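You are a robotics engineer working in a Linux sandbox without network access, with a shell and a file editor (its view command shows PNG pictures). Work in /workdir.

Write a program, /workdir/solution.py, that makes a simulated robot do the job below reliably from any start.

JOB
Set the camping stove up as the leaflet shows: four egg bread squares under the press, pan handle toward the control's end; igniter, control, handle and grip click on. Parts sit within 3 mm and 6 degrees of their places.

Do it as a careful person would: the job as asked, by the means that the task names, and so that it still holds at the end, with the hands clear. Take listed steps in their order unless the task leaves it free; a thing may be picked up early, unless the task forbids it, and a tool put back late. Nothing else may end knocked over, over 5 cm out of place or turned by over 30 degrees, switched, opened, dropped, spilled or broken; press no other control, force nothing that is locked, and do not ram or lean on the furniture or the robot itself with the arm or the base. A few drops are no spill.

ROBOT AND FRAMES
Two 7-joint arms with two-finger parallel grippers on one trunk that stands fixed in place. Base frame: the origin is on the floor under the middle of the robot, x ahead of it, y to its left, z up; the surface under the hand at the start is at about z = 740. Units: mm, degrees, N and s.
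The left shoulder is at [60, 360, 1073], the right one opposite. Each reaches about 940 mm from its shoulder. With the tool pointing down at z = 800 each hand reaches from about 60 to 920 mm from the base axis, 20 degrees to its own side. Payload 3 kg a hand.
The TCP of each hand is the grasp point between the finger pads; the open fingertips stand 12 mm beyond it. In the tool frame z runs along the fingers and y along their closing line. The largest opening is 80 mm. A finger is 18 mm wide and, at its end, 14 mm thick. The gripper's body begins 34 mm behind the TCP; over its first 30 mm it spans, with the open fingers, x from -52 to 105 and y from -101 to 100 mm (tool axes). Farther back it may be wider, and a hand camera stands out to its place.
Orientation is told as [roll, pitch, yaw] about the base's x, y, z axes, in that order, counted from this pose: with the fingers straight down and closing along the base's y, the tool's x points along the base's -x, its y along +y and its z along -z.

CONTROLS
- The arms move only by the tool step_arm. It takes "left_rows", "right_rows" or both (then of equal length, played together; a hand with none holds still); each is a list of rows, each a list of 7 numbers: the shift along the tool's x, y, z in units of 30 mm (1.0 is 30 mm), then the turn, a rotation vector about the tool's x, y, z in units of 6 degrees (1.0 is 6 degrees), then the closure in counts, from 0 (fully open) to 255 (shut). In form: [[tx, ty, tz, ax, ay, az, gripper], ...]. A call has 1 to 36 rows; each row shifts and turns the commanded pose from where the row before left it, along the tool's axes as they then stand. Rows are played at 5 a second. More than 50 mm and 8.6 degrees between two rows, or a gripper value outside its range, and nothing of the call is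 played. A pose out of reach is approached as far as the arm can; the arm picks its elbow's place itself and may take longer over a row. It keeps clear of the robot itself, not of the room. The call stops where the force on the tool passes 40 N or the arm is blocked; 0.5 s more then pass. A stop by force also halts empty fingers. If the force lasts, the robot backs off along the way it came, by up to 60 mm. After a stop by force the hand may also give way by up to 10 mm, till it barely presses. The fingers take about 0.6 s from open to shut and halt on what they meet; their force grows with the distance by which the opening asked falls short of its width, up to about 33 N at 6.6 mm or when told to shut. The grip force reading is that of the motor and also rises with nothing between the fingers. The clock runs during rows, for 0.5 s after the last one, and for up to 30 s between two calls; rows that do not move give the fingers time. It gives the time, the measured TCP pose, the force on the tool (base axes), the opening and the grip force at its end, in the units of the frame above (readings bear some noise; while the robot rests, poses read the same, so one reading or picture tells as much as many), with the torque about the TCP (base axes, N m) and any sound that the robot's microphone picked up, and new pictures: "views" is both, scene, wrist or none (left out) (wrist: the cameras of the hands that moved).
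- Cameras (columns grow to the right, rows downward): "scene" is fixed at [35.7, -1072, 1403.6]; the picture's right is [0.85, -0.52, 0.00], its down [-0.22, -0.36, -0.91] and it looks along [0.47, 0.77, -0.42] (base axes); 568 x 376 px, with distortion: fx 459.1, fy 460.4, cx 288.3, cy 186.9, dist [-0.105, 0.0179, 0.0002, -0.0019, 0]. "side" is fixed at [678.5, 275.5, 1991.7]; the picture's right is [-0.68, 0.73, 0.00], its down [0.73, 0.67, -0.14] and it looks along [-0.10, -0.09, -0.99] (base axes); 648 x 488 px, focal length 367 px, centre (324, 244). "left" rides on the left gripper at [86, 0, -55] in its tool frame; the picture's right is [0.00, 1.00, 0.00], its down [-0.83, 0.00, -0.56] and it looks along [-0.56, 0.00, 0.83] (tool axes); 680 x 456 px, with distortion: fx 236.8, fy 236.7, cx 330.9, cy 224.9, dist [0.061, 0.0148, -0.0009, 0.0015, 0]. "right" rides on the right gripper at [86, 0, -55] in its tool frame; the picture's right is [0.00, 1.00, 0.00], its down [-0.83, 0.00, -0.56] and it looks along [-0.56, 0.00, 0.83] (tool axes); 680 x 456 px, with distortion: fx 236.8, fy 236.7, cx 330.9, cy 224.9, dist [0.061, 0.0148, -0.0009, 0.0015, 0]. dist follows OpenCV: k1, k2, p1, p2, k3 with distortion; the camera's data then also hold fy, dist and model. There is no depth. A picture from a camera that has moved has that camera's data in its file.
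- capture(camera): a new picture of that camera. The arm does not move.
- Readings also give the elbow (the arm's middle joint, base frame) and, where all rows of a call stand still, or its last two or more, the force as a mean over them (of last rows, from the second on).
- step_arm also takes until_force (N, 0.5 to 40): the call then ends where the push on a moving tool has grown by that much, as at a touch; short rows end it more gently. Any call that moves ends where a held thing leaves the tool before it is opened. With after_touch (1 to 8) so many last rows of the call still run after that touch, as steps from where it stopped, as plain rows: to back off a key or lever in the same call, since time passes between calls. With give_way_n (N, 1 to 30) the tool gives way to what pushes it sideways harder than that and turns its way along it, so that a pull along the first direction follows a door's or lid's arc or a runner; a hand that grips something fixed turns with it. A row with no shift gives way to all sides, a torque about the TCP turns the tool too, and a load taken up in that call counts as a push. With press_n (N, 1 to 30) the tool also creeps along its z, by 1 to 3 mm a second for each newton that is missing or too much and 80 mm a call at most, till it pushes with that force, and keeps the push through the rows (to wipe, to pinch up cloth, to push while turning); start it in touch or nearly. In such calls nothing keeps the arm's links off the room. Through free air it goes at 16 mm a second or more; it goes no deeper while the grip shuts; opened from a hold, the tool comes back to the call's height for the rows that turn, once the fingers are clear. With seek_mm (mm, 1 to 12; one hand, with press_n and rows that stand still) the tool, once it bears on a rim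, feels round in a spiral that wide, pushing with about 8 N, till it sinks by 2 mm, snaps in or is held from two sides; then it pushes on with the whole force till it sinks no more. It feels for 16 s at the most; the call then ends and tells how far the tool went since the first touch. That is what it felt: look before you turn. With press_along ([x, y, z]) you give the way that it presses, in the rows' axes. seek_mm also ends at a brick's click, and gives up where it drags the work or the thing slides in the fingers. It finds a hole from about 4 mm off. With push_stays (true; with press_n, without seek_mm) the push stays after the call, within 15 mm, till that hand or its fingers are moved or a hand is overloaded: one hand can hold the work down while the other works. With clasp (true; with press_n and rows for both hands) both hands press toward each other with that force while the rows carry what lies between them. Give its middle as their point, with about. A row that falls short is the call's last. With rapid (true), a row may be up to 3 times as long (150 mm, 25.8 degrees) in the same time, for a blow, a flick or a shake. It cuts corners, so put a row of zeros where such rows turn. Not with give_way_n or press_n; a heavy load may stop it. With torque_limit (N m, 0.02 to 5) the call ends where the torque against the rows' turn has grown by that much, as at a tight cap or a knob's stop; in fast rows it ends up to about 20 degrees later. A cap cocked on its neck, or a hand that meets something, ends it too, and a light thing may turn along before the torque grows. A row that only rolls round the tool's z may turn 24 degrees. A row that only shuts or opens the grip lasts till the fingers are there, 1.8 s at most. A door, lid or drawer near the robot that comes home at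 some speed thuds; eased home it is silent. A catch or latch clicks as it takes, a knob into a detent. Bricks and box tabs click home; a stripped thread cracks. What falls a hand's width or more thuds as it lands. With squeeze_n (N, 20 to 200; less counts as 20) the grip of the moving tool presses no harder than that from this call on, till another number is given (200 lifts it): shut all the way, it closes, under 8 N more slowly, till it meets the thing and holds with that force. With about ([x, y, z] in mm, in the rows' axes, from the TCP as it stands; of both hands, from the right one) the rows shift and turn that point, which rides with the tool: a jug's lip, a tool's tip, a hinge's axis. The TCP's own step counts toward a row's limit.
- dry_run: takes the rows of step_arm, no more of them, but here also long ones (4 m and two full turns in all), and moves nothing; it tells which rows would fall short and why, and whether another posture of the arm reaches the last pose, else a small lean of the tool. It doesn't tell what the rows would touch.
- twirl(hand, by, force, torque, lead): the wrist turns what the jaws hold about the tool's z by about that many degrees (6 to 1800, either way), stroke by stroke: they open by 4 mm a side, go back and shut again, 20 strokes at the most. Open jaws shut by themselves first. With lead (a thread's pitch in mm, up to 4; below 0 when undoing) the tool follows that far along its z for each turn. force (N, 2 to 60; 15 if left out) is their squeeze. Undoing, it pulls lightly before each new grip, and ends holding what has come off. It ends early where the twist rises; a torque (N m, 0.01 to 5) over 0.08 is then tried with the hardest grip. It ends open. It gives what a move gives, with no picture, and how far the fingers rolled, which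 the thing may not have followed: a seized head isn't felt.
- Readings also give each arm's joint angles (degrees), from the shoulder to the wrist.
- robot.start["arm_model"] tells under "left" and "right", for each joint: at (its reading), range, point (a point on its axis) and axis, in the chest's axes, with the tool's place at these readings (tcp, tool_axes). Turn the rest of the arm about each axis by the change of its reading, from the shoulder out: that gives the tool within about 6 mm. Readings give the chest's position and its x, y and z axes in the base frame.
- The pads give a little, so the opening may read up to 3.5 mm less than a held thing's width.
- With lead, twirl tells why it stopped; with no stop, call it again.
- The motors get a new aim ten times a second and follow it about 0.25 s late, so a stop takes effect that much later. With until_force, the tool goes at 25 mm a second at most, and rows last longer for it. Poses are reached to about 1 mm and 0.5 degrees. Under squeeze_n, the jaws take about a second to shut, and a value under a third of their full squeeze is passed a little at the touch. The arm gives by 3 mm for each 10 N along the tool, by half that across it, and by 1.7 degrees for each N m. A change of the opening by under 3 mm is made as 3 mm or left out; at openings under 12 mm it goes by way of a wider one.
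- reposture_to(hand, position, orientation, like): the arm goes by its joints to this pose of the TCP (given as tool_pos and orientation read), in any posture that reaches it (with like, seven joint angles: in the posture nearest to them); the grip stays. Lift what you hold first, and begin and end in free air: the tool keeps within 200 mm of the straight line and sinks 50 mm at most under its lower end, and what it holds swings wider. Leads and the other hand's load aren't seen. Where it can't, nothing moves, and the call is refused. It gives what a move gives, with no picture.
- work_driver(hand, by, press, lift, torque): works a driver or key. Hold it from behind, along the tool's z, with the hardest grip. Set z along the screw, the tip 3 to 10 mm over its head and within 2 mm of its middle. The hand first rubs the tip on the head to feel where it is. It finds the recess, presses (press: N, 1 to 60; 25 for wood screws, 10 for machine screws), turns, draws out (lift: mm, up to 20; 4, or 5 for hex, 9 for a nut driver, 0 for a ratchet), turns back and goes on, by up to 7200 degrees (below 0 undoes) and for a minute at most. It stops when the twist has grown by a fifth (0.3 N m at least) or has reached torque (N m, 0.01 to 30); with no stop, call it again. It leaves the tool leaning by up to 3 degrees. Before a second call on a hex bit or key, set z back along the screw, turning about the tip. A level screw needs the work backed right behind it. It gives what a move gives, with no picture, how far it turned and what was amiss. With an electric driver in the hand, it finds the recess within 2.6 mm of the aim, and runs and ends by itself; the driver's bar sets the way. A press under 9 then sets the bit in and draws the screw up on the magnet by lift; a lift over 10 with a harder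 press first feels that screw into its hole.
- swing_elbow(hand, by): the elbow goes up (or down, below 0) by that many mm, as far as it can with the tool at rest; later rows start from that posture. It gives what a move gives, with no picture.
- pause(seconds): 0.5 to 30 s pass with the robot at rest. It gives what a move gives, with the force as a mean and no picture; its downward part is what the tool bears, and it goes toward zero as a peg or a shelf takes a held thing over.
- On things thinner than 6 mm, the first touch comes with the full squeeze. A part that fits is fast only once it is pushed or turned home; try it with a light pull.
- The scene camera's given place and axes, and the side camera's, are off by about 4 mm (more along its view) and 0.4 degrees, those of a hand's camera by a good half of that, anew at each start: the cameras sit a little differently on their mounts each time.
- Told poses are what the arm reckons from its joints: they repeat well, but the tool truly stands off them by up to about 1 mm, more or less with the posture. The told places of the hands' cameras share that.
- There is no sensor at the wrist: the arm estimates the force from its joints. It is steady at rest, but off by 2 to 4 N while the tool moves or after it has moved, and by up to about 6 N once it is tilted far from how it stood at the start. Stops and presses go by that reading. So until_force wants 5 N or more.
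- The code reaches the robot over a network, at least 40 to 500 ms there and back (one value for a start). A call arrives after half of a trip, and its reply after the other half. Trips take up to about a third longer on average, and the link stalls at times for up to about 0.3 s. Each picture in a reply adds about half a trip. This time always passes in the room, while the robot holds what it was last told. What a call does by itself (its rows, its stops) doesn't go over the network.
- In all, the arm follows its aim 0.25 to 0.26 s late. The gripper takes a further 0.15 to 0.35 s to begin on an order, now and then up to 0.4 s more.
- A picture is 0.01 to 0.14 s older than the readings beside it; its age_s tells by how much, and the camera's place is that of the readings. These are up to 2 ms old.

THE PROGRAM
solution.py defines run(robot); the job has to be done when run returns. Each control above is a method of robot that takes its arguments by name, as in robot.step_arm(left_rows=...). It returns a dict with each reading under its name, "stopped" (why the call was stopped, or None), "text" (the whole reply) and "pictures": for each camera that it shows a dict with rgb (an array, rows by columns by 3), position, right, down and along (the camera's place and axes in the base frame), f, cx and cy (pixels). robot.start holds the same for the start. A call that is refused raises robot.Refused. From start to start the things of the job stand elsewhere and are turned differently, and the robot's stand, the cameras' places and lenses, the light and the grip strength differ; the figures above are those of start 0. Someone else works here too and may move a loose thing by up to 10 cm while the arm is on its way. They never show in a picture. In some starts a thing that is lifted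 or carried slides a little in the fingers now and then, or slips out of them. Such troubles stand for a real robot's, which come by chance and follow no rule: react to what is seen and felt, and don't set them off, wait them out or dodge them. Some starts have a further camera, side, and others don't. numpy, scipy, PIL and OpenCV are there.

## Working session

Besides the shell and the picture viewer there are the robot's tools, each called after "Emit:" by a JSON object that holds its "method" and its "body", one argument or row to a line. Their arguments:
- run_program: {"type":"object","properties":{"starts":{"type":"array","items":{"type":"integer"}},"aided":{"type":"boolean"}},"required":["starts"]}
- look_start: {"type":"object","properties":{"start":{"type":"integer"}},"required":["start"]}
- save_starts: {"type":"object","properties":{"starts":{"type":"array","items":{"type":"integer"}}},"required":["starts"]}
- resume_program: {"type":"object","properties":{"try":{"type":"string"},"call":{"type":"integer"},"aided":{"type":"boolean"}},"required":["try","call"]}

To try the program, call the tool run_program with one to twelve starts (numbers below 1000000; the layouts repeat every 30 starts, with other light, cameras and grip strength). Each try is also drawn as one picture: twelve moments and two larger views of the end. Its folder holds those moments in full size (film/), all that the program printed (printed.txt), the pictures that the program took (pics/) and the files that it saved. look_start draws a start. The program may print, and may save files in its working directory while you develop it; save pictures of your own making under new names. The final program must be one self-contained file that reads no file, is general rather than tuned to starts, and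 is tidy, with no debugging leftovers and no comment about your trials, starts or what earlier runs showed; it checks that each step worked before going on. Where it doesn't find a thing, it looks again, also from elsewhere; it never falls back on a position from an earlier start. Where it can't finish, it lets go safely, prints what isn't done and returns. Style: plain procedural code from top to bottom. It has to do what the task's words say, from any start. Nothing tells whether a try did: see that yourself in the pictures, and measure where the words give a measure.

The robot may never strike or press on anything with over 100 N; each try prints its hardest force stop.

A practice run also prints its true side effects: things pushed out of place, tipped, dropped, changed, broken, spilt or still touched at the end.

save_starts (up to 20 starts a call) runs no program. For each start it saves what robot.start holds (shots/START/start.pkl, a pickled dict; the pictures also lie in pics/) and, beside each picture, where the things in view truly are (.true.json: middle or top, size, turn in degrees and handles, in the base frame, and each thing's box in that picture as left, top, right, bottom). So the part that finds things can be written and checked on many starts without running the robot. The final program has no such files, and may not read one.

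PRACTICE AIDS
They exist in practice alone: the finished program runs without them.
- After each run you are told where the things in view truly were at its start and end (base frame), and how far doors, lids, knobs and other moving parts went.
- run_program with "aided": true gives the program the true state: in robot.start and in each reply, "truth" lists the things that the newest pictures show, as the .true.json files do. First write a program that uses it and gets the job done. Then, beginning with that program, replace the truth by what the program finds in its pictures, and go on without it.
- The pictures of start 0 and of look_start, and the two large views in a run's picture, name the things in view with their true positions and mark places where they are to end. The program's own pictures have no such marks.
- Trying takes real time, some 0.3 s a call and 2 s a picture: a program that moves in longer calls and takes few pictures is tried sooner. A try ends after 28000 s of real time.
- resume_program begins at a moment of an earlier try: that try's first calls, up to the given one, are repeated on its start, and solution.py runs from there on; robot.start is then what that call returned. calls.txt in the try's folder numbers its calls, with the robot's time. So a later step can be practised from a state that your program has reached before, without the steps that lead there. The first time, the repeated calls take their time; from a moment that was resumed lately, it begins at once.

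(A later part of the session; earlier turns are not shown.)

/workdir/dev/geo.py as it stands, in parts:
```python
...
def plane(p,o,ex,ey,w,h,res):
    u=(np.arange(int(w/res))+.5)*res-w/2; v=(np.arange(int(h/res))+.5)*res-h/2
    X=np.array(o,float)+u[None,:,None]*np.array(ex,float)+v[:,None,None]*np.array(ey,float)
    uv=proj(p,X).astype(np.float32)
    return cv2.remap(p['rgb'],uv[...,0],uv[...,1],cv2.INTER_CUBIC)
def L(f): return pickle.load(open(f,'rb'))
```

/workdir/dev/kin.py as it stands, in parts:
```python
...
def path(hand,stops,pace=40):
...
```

View /workdir/tmp/a.png

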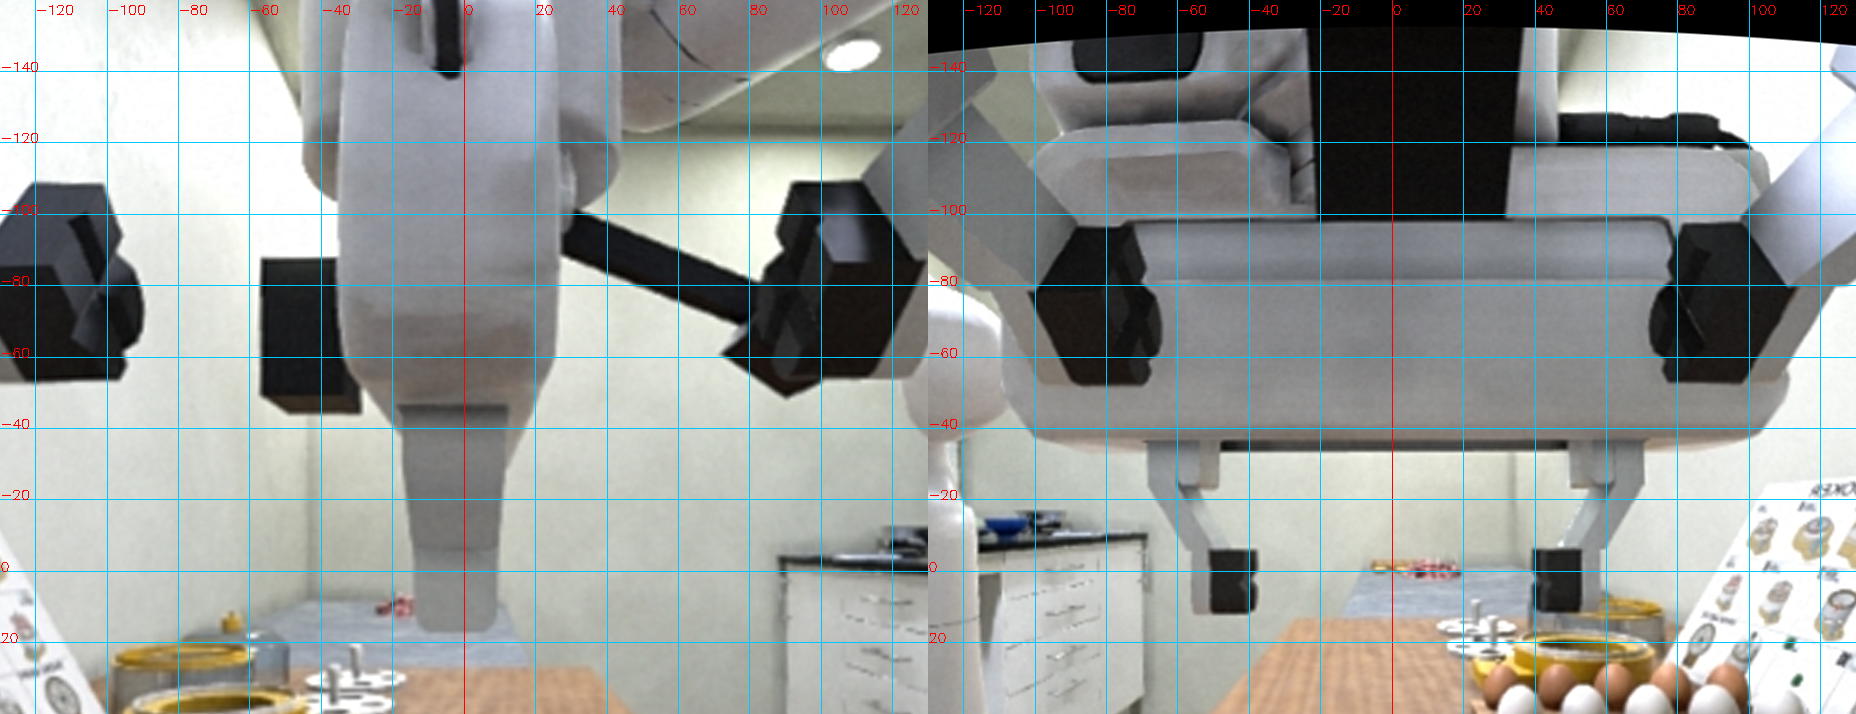

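```bash
cd /workdir; ls; ls dev runs
```

```text
dev
pics
runs
shots
show_truth.py
solution.py
start0
tmp
dev:
ba.py
fingermodel.py
geo.py
kin.py
lib0.py
meas.py
mont.py

runs:
002_start0
003_start0
004_start0
005_start0
006_start1
006_start10
006_start2
006_start3
006_start4
006_start5
006_start6
006_start7
006_start8
006_start9
```

```bash
cd /workdir; cat dev/kin.py; cat dev/geo.py; cat dev/meas.py
```

```text
import numpy as np, cv2, pickle
from scipy.spatial.transform import Rotation
DOWN=np.diag([-1.,1.,-1.])
SIDE={'left':1,'right':-1}
CAM=np.array([86.,0,-55])
W={}
def turn(v): return Rotation.from_rotvec(np.radians(np.asarray(v,float))).as_matrix()
def spin(a): return turn([0,0,a])
def wrap(a,period=360.): return (a+period/2)%period-period/2
def attitude(yaw=0,pitch=0,roll=0):
    return spin(yaw)@turn([roll,pitch,0])@DOWN
def split(R):
    z=R[:,2]; ax=np.cross([0,0,-1.],z); s=np.linalg.norm(ax)
    lean=ax/s*np.degrees(np.arctan2(s,-z[2])) if s>1e-9 else np.zeros(3)
    F=turn(-lean)@R@DOWN
    return lean,np.degrees(np.arctan2(F[1,0],F[0,0]))
def forward(hand,q):
    m=W['model'][hand]; n=len(q)
    R=np.tile(np.eye(3),(n,1,1)); t=np.zeros((n,3)); pts=[];axs=[]
    for j in range(7):
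        a=np.array(m['axis'][j]); a/=np.linalg.norm(a); c=np.array(m['point'][j])+W['chest']
        pts.append(R@c+t); axs.append(R@a)
        J=turn((q[:,j]-m['at'][j])[:,None]*a)
        t=t+np.einsum('nij,nj->ni',R,c-J@c); R=R@J
    return R@(np.array(m['tcp'])+W['chest'])+t,R@np.array(m['tool_axes']).T,np.stack(pts,1),np.stack(axs,1)
def joints_for(hand,P,R):
    P=np.asarray(P,float).reshape(-1,3); R=np.asarray(R).reshape(-1,3,3); s=SIDE[hand]
    w=P-200*R[:,:,2]-(np.array(W['model'][hand]['point'][0])+W['chest'])
    az=np.degrees(np.arctan2(w[:,1],w[:,0])); yaw=np.degrees(np.arctan2(-R[:,0,1]-R[:,1,0],R[:,1,1]-R[:,0,0]))
    q=np.tile([0,30,0,100,0,55,0.],(len(P),1)); q[:,0]=-s*az; q[:,6]=wrap(s*(yaw-az)+45)-45
    free=[0,1,3,4,5,6]
    for _ in range(25):
        p,A,pts,axs=forward(hand,q)
        e=np.c_[(P-p)/300,Rotation.from_matrix(R@A.transpose(0,2,1)).as_rotvec()]
        J=np.concatenate([np.cross(axs,p[:,None]-pts)/300,axs],2)[:,free]
        d=np.degrees(np.linalg.solve(J@J.transpose(0,2,1)+1e-3*np.eye(6),J@e[:,:,None])[:,:,0])
        q[:,free]+=d*np.minimum(1,20/(np.abs(d).max(1,keepdims=True)+1e-9))
        q[:,3]=np.clip(q[:,3],28,174)
    q[:,6]=wrap(q[:,6]+45)-45
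    return q,300*np.linalg.norm(e,axis=1)
def begin(robot):
    W['aim']={}
    W['robot']=robot; W['last']=robot.start; W['model']=robot.start.get('arm_model') or pickle.load(open('/workdir/shots/0/start.pkl','rb'))['arm_model']; W['chest']=np.array(robot.start['chest position'])
    W['grip']={h:int(round(255*(1-robot.start[h+'_finger_gap']/80))) if robot.start[h+'_grasp_force']<5 else 255 for h in SIDE}
def tool(hand):
    r=W['last']; return np.array(r[hand+'_tool_pos'],float),Rotation.from_euler('xyz',r[hand+'_orientation'],degrees=True).as_matrix()@DOWN
def aim(hand): return W['aim'].get(hand) or tool(hand)
def winding(hand,R,q):
    yaw=split(R)[1]; near=SIDE[hand]*(q[6]-q[0]-q[2])
    return near+wrap(yaw-near)
def path(hand,stops,pace=40):
    p,R=aim(hand); lean=split(R)[0]; yaw=winding(hand,R,W['last'][hand+'_joint angles']); out=[]
    for p1,R1 in stops:
        p1=np.asarray(p1,float); lean1=split(R1)[0]; yaw1=yaw+wrap(split(R1)[1]-yaw)
        if abs(yaw1-yaw)>20: yaw1=winding(hand,R1,joints_for(hand,p1,R1)[0][0])
        n=int(np.ceil(max(1e-6,np.linalg.norm(p1-p)/pace,np.hypot(yaw1-yaw,np.linalg.norm(lean1-lean))/7.5)))
        for f in np.arange(1,n+1)/n: out.append((p+f*(p1-p),turn(lean+f*(lean1-lean))@spin(yaw+f*(yaw1-yaw))@DOWN))
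        p,lean,yaw=p1,lean1,yaw1
    return out
def rows_of(hand,poses):
    p,R=aim(hand); rows=[]
    for p1,R1 in poses:
        rows.append([*(R.T@(p1-p)/30).tolist(),*(np.degrees(Rotation.from_matrix(R.T@R1).as_rotvec())/6).tolist(),W['grip'][hand]]); p,R=p1,R1
    return rows
def play(hand,rows,**kw):
    p,R=aim(hand)
    for row in rows: p,R=p+R@np.array(row[:3])*30,R@turn(np.array(row[3:6])*6)
    W['aim'][hand]=p,R
    for i in range(0,len(rows),36):
        r=W['last']=W['robot'].step_arm(**{hand+'_rows':rows[i:i+36]},**kw)
        if r['stopped']: break
    if r['stopped'] or 'press_n' in kw or np.linalg.norm(tool(hand)[0]-p)>4: W['aim'].pop(hand)
    return r
def go(hand,*stops,pace=40,**kw):
    r=play(hand,rows_of(hand,path(hand,stops,pace)),**kw)
    if r['stopped']: print('STOP',hand,r['stopped'])
    return r
def err(hand,p,R):
    a,A=tool(hand); return np.round(a-p,1).tolist(),np.round(np.degrees(Rotation.from_matrix(A@R.T).as_rotvec()),1).tolist()
def fingers(hand,g,**kw):
    W['grip'][hand]=int(g); return play(hand,[[0,0,0,0,0,0,int(g)]],**kw)
def snap(h,name):
    r=W['robot'].capture(camera=h); pic=dict(r['pictures'][h])
    if h in SIDE: pic['tool']=tool(h); pic['gap']=W['last'][h+'_finger_gap']; pic['hand']=h
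    pic['other']={k:tool(k) for k in SIDE}
    pic['truth']=r.get('truth'); pickle.dump(pic,open(name+'.pkl','wb')); return pic
def st(h):
    r=W['last']; return f"t={r['t']} p={r[h+'_tool_pos']} o={r[h+'_orientation']} F={r[h+'_force']} T={r[h+'_wrist_torque']} gap={r[h+'_finger_gap']} gf={r[h+'_grasp_force']} stop={r['stopped']} "+' '.join(f'{k}={v}' for k,v in r.items() if not k.startswith(('left_','right_','chest','left joints','right joints')) and k not in('t','text','truth','pictures','stopped','arm_model'))

def pause(t=0.5): W['last']=W['robot'].pause(seconds=t); return W['last']
def viewpose(t,d,R,off=0.12):
    c=np.array(t,float)-d*(R@[-0.563,0,0.826])+off*d*(R@[-0.826,0,-0.563]); return c-R@CAM,R
def rise(h,z=930):
    p,R=aim(h); return (np.array([p[0],p[1],max(z,p[2])]),R)
def logto():
    import sys; sys.stdout=open('log.txt','w',buffering=1)
import numpy as np, cv2, pickle
def Kd(p): return np.array([[p['f'],0,p['cx']],[0,p.get('fy',p['f']),p['cy']],[0,0,1.]]), np.array(p.get('dist',np.zeros(5)),float)
def axes(p): return np.array([p['right'],p['down'],p['along']],float)
def rays(p,uv):
    K,d=Kd(p); uv=np.asarray(uv,float).reshape(-1,1,2)
    n=cv2.undistortPointsIter(uv,K,d,None,None,(3,50,1e-9)).reshape(-1,2)
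    return np.c_[n,np.ones(len(n))]@axes(p)
def onz(p,uv,z):
    r=rays(p,uv); c=np.array(p['position']); return c+r*((z-c[2])/r[:,2])[:,None]
def proj(p,X):
    X=np.asarray(X,float); q=(X-np.array(p['position']))@axes(p).T
    K,d=Kd(p); x=q[...,0]/q[...,2]; y=q[...,1]/q[...,2]; r2=x*x+y*y; k=1+d[0]*r2+d[1]*r2*r2
    return np.stack([K[0,0]*(x*k+2*d[2]*x*y+d[3]*(r2+2*x*x))+K[0,2],K[1,1]*(y*k+d[2]*(r2+2*y*y)+2*d[3]*x*y)+K[1,2]],-1)
def tri(obs):
    A=np.zeros((3,3));b=np.zeros(3)
    for p,uv in obs:
        r=rays(p,uv)[0]; r/=np.linalg.norm(r); M=np.eye(3)-np.outer(r,r); A+=M; b+=M@np.array(p['position'])
    return np.linalg.solve(A,b)
def plane(p,o,ex,ey,w,h,res):
    u=(np.arange(int(w/res))+.5)*res-w/2; v=(np.arange(int(h/res))+.5)*res-h/2
    X=np.array(o,float)+u[None,:,None]*np.array(ex,float)+v[:,None,None]*np.array(ey,float)
    uv=proj(p,X).astype(np.float32)
    return cv2.remap(p['rgb'],uv[...,0],uv[...,1],cv2.INTER_CUBIC)
def L(f): return pickle.load(open(f,'rb'))
import sys,glob; sys.path.insert(0,'/workdir/dev')
from geo import *
from ba import fix
from fingermodel import nrm,shifts
from scipy.optimize import least_squares
np.set_printoptions(suppress=True,precision=2,linewidth=170)
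_,xs=pickle.load(open('/workdir/tmp/finger.pkl','rb'))
XL=xs[0]-[0,.45,.3,0,0,0]; XR=xs[1]-[0,.45,.3,0,0,0]
def load(f,h):
    p=fix(L(f),XL if h=='l' else XR); p['img']=cv2.GaussianBlur(p['rgb'].astype(np.float32),(0,0),0.5); p['name']=f.split('/')[-1]; return p
def circ(x,y,r,z,n=48,a0=0,a1=360):
    a=np.radians(a0+(np.arange(n)+.5)*(a1-a0)/n); return np.c_[x+r*np.cos(a),y+r*np.sin(a),np.full(n,z)],np.c_[-np.sin(a),np.cos(a),0*a]
def seg(a,b,n=16):
    a=np.array(a,float);b=np.array(b,float); f=((np.arange(n)+.5)/n)[:,None]; return a+f*(b-a),np.tile((b-a)/np.linalg.norm(b-a),(n,1))
def put(cs,x,y,yaw):
    c,s=np.cos(np.radians(yaw)),np.sin(np.radians(yaw)); R=np.array([[c,-s,0],[s,c,0],[0,0,1]])
    return np.vstack([k[0] for k in cs])@R.T+[x,y,0],np.vstack([k[1] for k in cs])@R.T
def fit(model,x,views,reaches=(4,2.5,1.5,1.5)):
    keys=list(x); v=np.array([x[k] for k in keys],float); v0=v.copy()
    for reach in reaches:
        O=[]
        for p in views:
            u,n=nrm(p,*model(dict(zip(keys,v)),p)); d,ok=shifts(p['img'],u,n,reach); ok&=(u[:,1]<285)&(u[:,1]>3)|((abs(u[:,0]-331)<70)&(u[:,1]<400)); O.append((u+d[:,None]*n,n,ok))
        f=lambda v:np.concatenate([np.sum((proj(p,model(dict(zip(keys,v)),p)[0])-o[0])*o[1],1)[o[2]] for p,o in zip(views,O)]+[(v-v0)*0.02])
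        s=least_squares(f,v,loss='cauchy',f_scale=0.4); v=s.x
    print({k:round(float(a),2) for k,a in zip(keys,v)},'med',round(np.median(abs(s.fun)),2),len(s.fun)); return dict(zip(keys,v))
def overlay(model,x,views,out,size=480,cols=4):
    T=[]
    for p in views:
        u=proj(p,model(x,p)[0]); lo=u.min(0);hi=u.max(0); c=(lo+hi)/2; w=max(hi-lo)*1.25+8; k=size/w
        M=np.array([[k,0,size/2-k*c[0]],[0,k,size/2-k*c[1]]]); im=cv2.warpAffine((255*(p['rgb'][:,:,::-1]/255)**.7).astype(np.uint8),M,(size,size),flags=cv2.INTER_CUBIC)
        for q in u: cv2.circle(im,tuple(int(a) for a in (k*(q-c)+size/2)*16),16,(0,0,255),-1,cv2.LINE_AA,4)
        T.append(im[::-1,::-1])
    if out is None: return T
    sheet(T,out,cols)
def sheet(T,out,cols=4):
    T=list(T)
    while len(T)%cols: T.append(T[0]*0)
    cv2.imwrite(out,np.vstack([np.hstack(T[i:i+cols]) for i in range(0,len(T),cols)]))
def near(p,x,y,r,z,n=12,w=60):
    a=np.degrees(np.arctan2(p['position'][1]-y,p['position'][0]-x)); return circ(x,y,r,z,n,a-w,a+w)
def sides(p,x,y,r,z0,z1,n=6):
    d=np.array(p['position'][:2])-[x,y]; a=np.arctan2(d[1],d[0]); b=np.arccos(min(1,r/np.linalg.norm(d)))
    return [seg([x+r*np.cos(a+s*b),y+r*np.sin(a+s*b),z0],[x+r*np.cos(a+s*b),y+r*np.sin(a+s*b),z1],n) for s in(-1,1)]
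```

View /workdir/start0/pics/000_side.png

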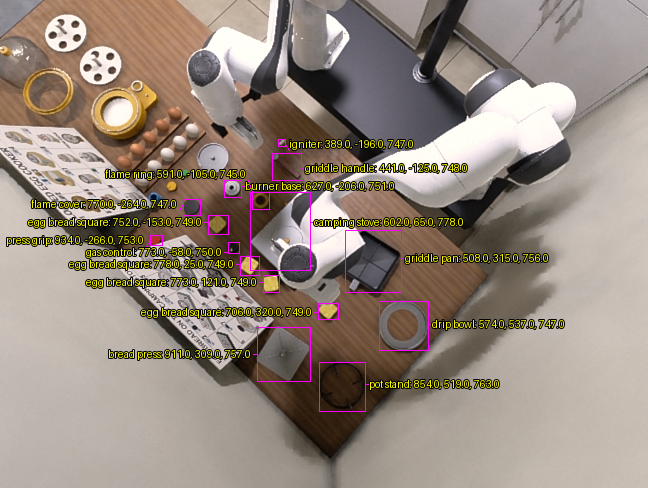

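```bash
cd /workdir; cat dev/fingermodel.py; cat dev/ba.py | head -20; cat dev/mont.py; cat show_truth.py; python3 show_truth.py 0 1; ls runs/003_start0 runs/005_start0 tmp
```

```text
import sys,glob; sys.path.insert(0,'/workdir/dev')
from geo import *
from ba import fix
from scipy.optimize import least_squares
from scipy.spatial.transform import Rotation as Rot
np.set_printoptions(suppress=True,precision=2,linewidth=170)
base=L('runs/005_start0/cal_left6.pkl')
s,c=0.5630,0.82646
NOM=dict(f=base['f'],fy=base['fy'],cx=base['cx'],cy=base['cy'],dist=base['dist'],position=np.array([86.,0,-55]),right=[0,1,0],down=[-c,0,-s],along=[-s,0,c])
px=lambda X,Y:(40+(X+.5)/4-.5,280+(Y+.5)/4-.5)
V=dict(A=(610,80,8.8),B=(668,78,8.8),C=(778,77,8.8),D=(583,234,8.8),D2=(594,238,8.8),E=(654,345,-8.8),F=(748,341,-8.8),G=(512,240,8.8),G2=(495,242,8.9),H=(120,525,10),I=(5,668,10.4),J=(440,590,-10),K=(355,510,10),L=(258,700,10.4),M=(290,512,10),N=(275,505,9.8))
SEG=[('A','C'),('B','D'),('D2','E'),('E','F'),('A','G'),('G2','H'),('H','I'),('E','J'),('K','L'),('M','K')]
names=[n for n in V if any(n in s for s in SEG)]
def pts(X,gap,n=8):
    f=np.linspace(0.15,0.85,n)[:,None]; P=[];T=[]
    for sy in(-1,1):
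        for a,b in SEG:
            a,b=[(X[names.index(k)]+[0,gap/2,0])*[1,sy,1] for k in(a,b)]
            P.append(a+f*(b-a)); T.append(np.tile((b-a)/np.linalg.norm(b-a),(n,1)))
    return np.vstack(P),np.vstack(T)
def nrm(p,P,T):
    u=proj(p,P); t=proj(p,P+0.2*T)-u; t/=np.linalg.norm(t,axis=-1,keepdims=True); return u,np.stack([-t[...,1],t[...,0]],-1)
def shifts(img,u,n,reach):
    st=np.arange(-reach-1,reach+1.01,.5); q=(u[:,None]+st[None,:,None]*n[:,None]).astype(np.float32)
    pr=cv2.remap(img,q[...,0],q[...,1],cv2.INTER_CUBIC,borderMode=cv2.BORDER_REPLICATE); g=np.linalg.norm(pr[:,2:]-pr[:,:-2],axis=2)
    k=1+np.argmax(g[:,1:-1],1); i=np.arange(len(u)); a,b,cc=g[i,k-1],g[i,k],g[i,k+1]
    d=st[k+1]+0.5*np.clip(0.5*(a-cc)/np.minimum(a-2*b+cc,-1e-6),-1,1)
    ok=(b>=a)&(b>=cc)&(b>6)&(u[:,0]>4)&(u[:,0]<675)&(u[:,1]<451)
    return d,ok
def coarse(img,X,gap):
    P,T=pts(X,gap,5); _,n=nrm(NOM,P,T); b=cv2.GaussianBlur(img,(0,0),1.2)
    gx=cv2.Sobel(b,-1,1,0)/8; gy=cv2.Sobel(b,-1,0,1)/8
    G=np.stack(np.meshgrid(np.arange(-7,7.1,.5),np.arange(-7,7.1,.5),np.arange(-14,14.1,1.)),-1).reshape(-1,3)
    u=proj(NOM,P[None]-(G@axes(NOM))[:,None]).astype(np.float32)
    e=np.linalg.norm(cv2.remap(gx,u[...,0],u[...,1],1)*n[:,:1]+cv2.remap(gy,u[...,0],u[...,1],1)*n[:,1:],axis=2)
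    return np.r_[G[np.argmax((e/(e+12)).mean(1))],0,0,0]
if __name__=='__main__':
    cam=fix(NOM,np.array([-2.7,-0.5,4.5,-.15,.2,-.1])); X=[]
    for n in names:
        r=rays(cam,px(*V[n][:2]))[0]; q=cam['position']+r*(V[n][2]-cam['position'][0])/r[0]; X.append([q[0],-q[1]-40,q[2]])
    X=np.array(X); X0=X.copy()
    data=[]  # (cam index, img, gap)
    for sidx in range(20):
        d=L(f'shots/{sidx}/start.pkl')
        for k,h in enumerate(('left','right')): data.append((2*sidx+k,d['pictures'][h]['rgb'],79.9))
    for k,h in enumerate(('left','right')):
        for f in glob.glob(f'runs/005_start0/cal_{h}*.pkl'): data.append((k,L(f)['rgb'],79.9))
    for f in ['runs/004_start0/fing128.pkl','runs/004_start0/fing255.pkl']: data.append((1,L(f)['rgb'],L(f)['gap']))
    data=[(k,cv2.GaussianBlur(im.astype(np.float32),(0,0),0.6),g) for k,im,g in data]
    xs=np.array([coarse(data[k][1],X,79.9) for k in range(40)])
    def obs(reach):
        O=[]
        for k,im,g in data:
            u,n=nrm(fix(NOM,xs[k]),*pts(X,g)); d,ok=shifts(im,u,n,reach); O.append((u+d[:,None]*n,n,ok))
        return O
    def one(x,X,g,o): return (np.sum((proj(fix(NOM,x),pts(X,g)[0])-o[0])*o[1],1))*o[2]
    for it,reach in enumerate((3,2,1.5,1.5,1.5)):
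        O=obs(reach)
        for inner in range(3):
            N=X.size+xs.size; H=np.zeros((N,N)); b=np.zeros(N); rs=[]
            for (k,im,g),o in zip(data,O):
                r=one(xs[k],X,g,o); J=np.zeros((len(r),N)); rs.append(r[o[2]])
                for j in range(X.size): J[:,j]=(one(xs[k],X+1e-3*np.eye(X.size)[j].reshape(-1,3),g,o)-r)/1e-3
                for j in range(6): J[:,X.size+6*k+j]=(one(xs[k]+1e-3*np.eye(6)[j],X,g,o)-r)/1e-3
                w=1/(1+(r/0.3)**2)/0.3**2*(5 if g<70 else 1); H+=J.T@(w[:,None]*J); b+=J.T@(w*r)
            pw=np.r_[np.tile([1/0.3**2,1/1.5**2,1/1.5**2],len(X)),np.tile(1/np.array([2,2,4,.2,.2,.2])**2,40)]; pr=np.r_[(X-X0).ravel(),xs.ravel()]
            d=-np.linalg.solve(H+np.diag(pw),b+pw*pr); X=X+d[:X.size].reshape(-1,3); xs=xs+d[X.size:].reshape(-1,6)
        print(it,np.median(abs(np.concatenate(rs))),np.mean([o[2].mean() for o in O]))
    for n,a,b in zip(names,X,X0): print(n,a,b)
    print(xs[:6]); print('mean',xs.mean(0),'sd',xs.std(0)); print(abs(xs).max(0))
    pickle.dump((X,xs),open('tmp/finger.pkl','wb'))
import sys,glob; sys.path.insert(0,'/workdir/dev')
from geo import *
from scipy.optimize import least_squares
from scipy.spatial.transform import Rotation as Rot
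def fix(p,x):
    q=dict(p); A=axes(p); q['position']=np.array(p['position'])+A.T@x[:3]
    B=Rot.from_rotvec(np.radians(x[3:6])).as_matrix().T@A
    q['right'],q['down'],q['along']=B; return q
def solve(files):
    P=[L(f) for f in files]; sift=cv2.SIFT_create(3000,contrastThreshold=0.015); F=[]
    for p in P:
        g=cv2.resize(cv2.cvtColor(p['rgb'],cv2.COLOR_RGB2GRAY),None,fx=2,fy=2,interpolation=cv2.INTER_CUBIC)
        k,d=sift.detectAndCompute(g,None); uv=(np.array([a.pt for a in k])-0.25+0.5)/2-0.5
        F.append((uv,d))
    M=[]; bf=cv2.BFMatcher()
    for i in range(len(P)):
        for j in range(i):
            if np.linalg.norm(P[i]['position']-P[j]['position'])<25: continue
            m=[a for a,b in bf.knnMatch(F[i][1],F[j][1],k=2) if a.distance<0.7*b.distance]
            if len(m)<8: continue
import sys,pickle,cv2,numpy as np
# usage: mont.py out cols scale files...
out,cols,sc=sys.argv[1],int(sys.argv[2]),float(sys.argv[3])
ims=[]
for f in sys.argv[4:]:
    im=pickle.load(open(f,'rb'))['rgb'][:,:,::-1] if f.endswith('.pkl') else cv2.imread(f)
    if im.shape[:2]==(456,680): im=im[::-1,::-1]
    im=cv2.resize(im,(int(680*sc),int(456*sc)),interpolation=cv2.INTER_CUBIC)
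    cv2.putText(im,f.split('/')[-1][:-4],(5,20),0,0.6,(0,0,255),2)
    ims.append(im)
while len(ims)%cols: ims.append(ims[0]*0)
cv2.imwrite(out,np.vstack([np.hstack(ims[i:i+cols]) for i in range(0,len(ims),cols)]))
import json,sys,glob
for s in sys.argv[1:]:
    things={}
    for f in glob.glob(f'shots/{s}/pics/*.true.json'):
        for t in json.load(open(f))['things']:
            things[(t['name'],tuple(t['centre']))]=t
    print('--- start',s)
    for k,t in things.items():
        print('  ',t['name'],t['centre'],t['size'],t['yaw'],t['tilt'],t['foot_top_z'], {k:v for k,v in t.items() if k not in ('name','centre','size','yaw','tilt','foot_top_z','box')} or '')
--- start 0
   camping stove [602.0, 65.0, 778.0] [240.0, 194.0, 76.0] 179.0 0 [740.0, 816.0] 
   drip bowl [574.0, 537.0, 747.0] [160.0, 160.0, 15.0] -92.0 0 [740.0, 755.0] 
   burner base [627.0, -206.0, 751.0] [54.0, 54.0, 23.0] 85.0 0 [740.0, 763.0] 
   flame ring [591.0, -105.0, 745.0] [56.0, 56.0, 11.0] -22.0 0 [740.0, 751.0] 
   flame cover [770.0, -264.0, 747.0] [56.0, 56.0, 14.0] 65.0 0 [740.0, 754.0] 
   pot stand [854.0, 519.0, 763.0] [147.0, 147.0, 47.0] -160.0 0 [740.0, 787.0] 
   griddle pan [508.0, 315.0, 756.0] [193.0, 160.0, 33.0] 10.0 0 [740.0, 773.0] 
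   egg bread square [706.0, 320.0, 749.0] [49.0, 49.0, 18.0] -178.0 0 [740.0, 758.0] 
   egg bread square [773.0, 121.0, 749.0] [49.0, 49.0, 18.0] -127.0 0 [740.0, 758.0] 
   egg bread square [778.0, 25.0, 749.0] [49.0, 49.0, 18.0] -80.0 0 [740.0, 758.0] 
   egg bread square [752.0, -153.0, 749.0] [49.0, 49.0, 18.0] -91.0 0 [740.0, 758.0] 
   bread press [911.0, 309.0, 757.0] [132.0, 132.0, 34.0] -170.0 0 [740.0, 774.0] 
   igniter [389.0, -196.0, 747.0] [14.0, 14.0, 24.0] -2.0 90 [740.0, 754.0] 
   gas control [773.0, -58.0, 750.0] [34.0, 34.0, 20.0] -67.0 0 [740.0, 760.0] 
   griddle handle [441.0, -125.0, 748.0] [127.0, 24.0, 17.0] 91.0 0 [740.0, 757.0] 
   press grip [934.0, -266.0, 753.0] [34.0, 34.0, 26.0] -136.0 0 [740.0, 766.0] 
--- start 1
   camping stove [641.0, -40.0, 778.0] [240.0, 194.0, 76.0] -90.0 0 [740.0, 816.0] 
   drip bowl [463.0, 401.0, 747.0] [160.0, 160.0, 15.0] 14.0 0 [740.0, 755.0] 
   burner base [546.0, -285.0, 751.0] [54.0, 54.0, 23.0] -77.0 0 [740.0, 763.0] 
   flame ring [390.0, -220.0, 745.0] [56.0, 56.0, 11.0] -130.0 0 [740.0, 751.0] 
   flame cover [786.0, -394.0, 747.0] [56.0, 56.0, 14.0] 81.0 0 [740.0, 754.0] 
   pot stand [894.0, 412.0, 763.0] [147.0, 147.0, 47.0] -130.0 0 [740.0, 787.0] 
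   griddle pan [618.0, 193.0, 756.0] [193.0, 160.0, 33.0] 4.0 0 [740.0, 773.0] 
   egg bread square [787.0, 62.0, 749.0] [49.0, 49.0, 18.0] -87.0 0 [740.0, 758.0] 
   egg bread square [790.0, -33.0, 749.0] [49.0, 49.0, 18.0] 45.0 0 [740.0, 758.0] 
   egg bread square [632.0, -304.0, 749.0] [49.0, 49.0, 18.0] -89.0 0 [740.0, 758.0] 
   egg bread square [713.0, -289.0, 749.0] [49.0, 49.0, 18.0] -84.0 0 [740.0, 758.0] 
   bread press [823.0, 204.0, 757.0] [132.0, 132.0, 34.0] -91.0 0 [740.0, 774.0] 
   igniter [450.0, -25.0, 747.0] [14.0, 14.0, 24.0] -151.0 90 [740.0, 754.0] 
   gas control [407.0, -119.0, 750.0] [34.0, 34.0, 20.0] 45.0 0 [740.0, 760.0] 
   griddle handle [666.0, -201.0, 748.0] [127.0, 24.0, 17.0] 7.0 0 [740.0, 757.0] 
   press grip [712.0, -387.0, 753.0] [34.0, 34.0, 26.0] 111.0 0 [740.0, 766.0] 
runs/003_start0:
base_a.pkl
base_b.pkl
bowl_a.pkl
bowl_b.pkl
bowl_c.pkl
bread_a.pkl
calls.txt
control_a.pkl
control_b.pkl
cover_a.pkl
cover_b.pkl
film
film.png
handle_a.pkl
handle_b.pkl
igniter_a.pkl
igniter_b.pkl
leafA.pkl
leafB.pkl
pan_a.pkl
pan_b.pkl
pan_c.pkl
pics
press_a.pkl
press_b.pkl
press_c.pkl
printed.txt
ring_a.pkl
ring_b.pkl
solution.py
stand_a.pkl
stand_b.pkl
stand_c.pkl
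stove_a.pkl
stove_b.pkl
stove_c.pkl
stove_d.pkl
stove_e.pkl
stove_f.pkl
tab_a.pkl
tab_b.pkl

runs/005_start0:
cal_left10.pkl
cal_left11.pkl
cal_left12.pkl
cal_left6.pkl
cal_left7.pkl
cal_left8.pkl
cal_left9.pkl
cal_right0.pkl
cal_right1.pkl
cal_right2.pkl
cal_right3.pkl
cal_right4.pkl
cal_right5.pkl
calls.txt
film
film.png
held_base.pkl
held_cover.pkl
held_handle.pkl
held_igniter.pkl
held_ring.pkl
log.txt
pics
printed.txt
show_base.pkl
show_cover.pkl
show_handle.pkl
show_igniter.pkl
show_ring.pkl
solution.py
under_base.pkl
under_cover.pkl
under_handle.pkl
under_igniter.pkl
under_ring.pkl

tmp:
a.png
b.png
f_left.png
f_right.png
finger.pkl
h1.py
m1.py
m2.py
o1.py
x0.npy
```

```bash
cd /workdir; cat > tmp/leaf.py <<'E'
import sys; sys.path.insert(0,'dev')
from geo import *
for n in 'AB':
    p=L(f'runs/003_start0/leaf{n}.pkl'); print(p['position'],p['along'])
    up=np.array([0.545,0,0.838])
    im=plane(p,np.array([850,-5,740])+up*165,[0,-1,0],-up,460,350,0.36)
    cv2.imwrite(f'tmp/leaf{n}.png',im[:,:,::-1])
E
python3 tmp/leaf.py
```

```text
[789.7  82.5 963.8] [ 8.326e-01  8.000e-04 -5.540e-01]
[ 771.6 -127.5  874.9] [ 0.8313 -0.0009 -0.5558]
```

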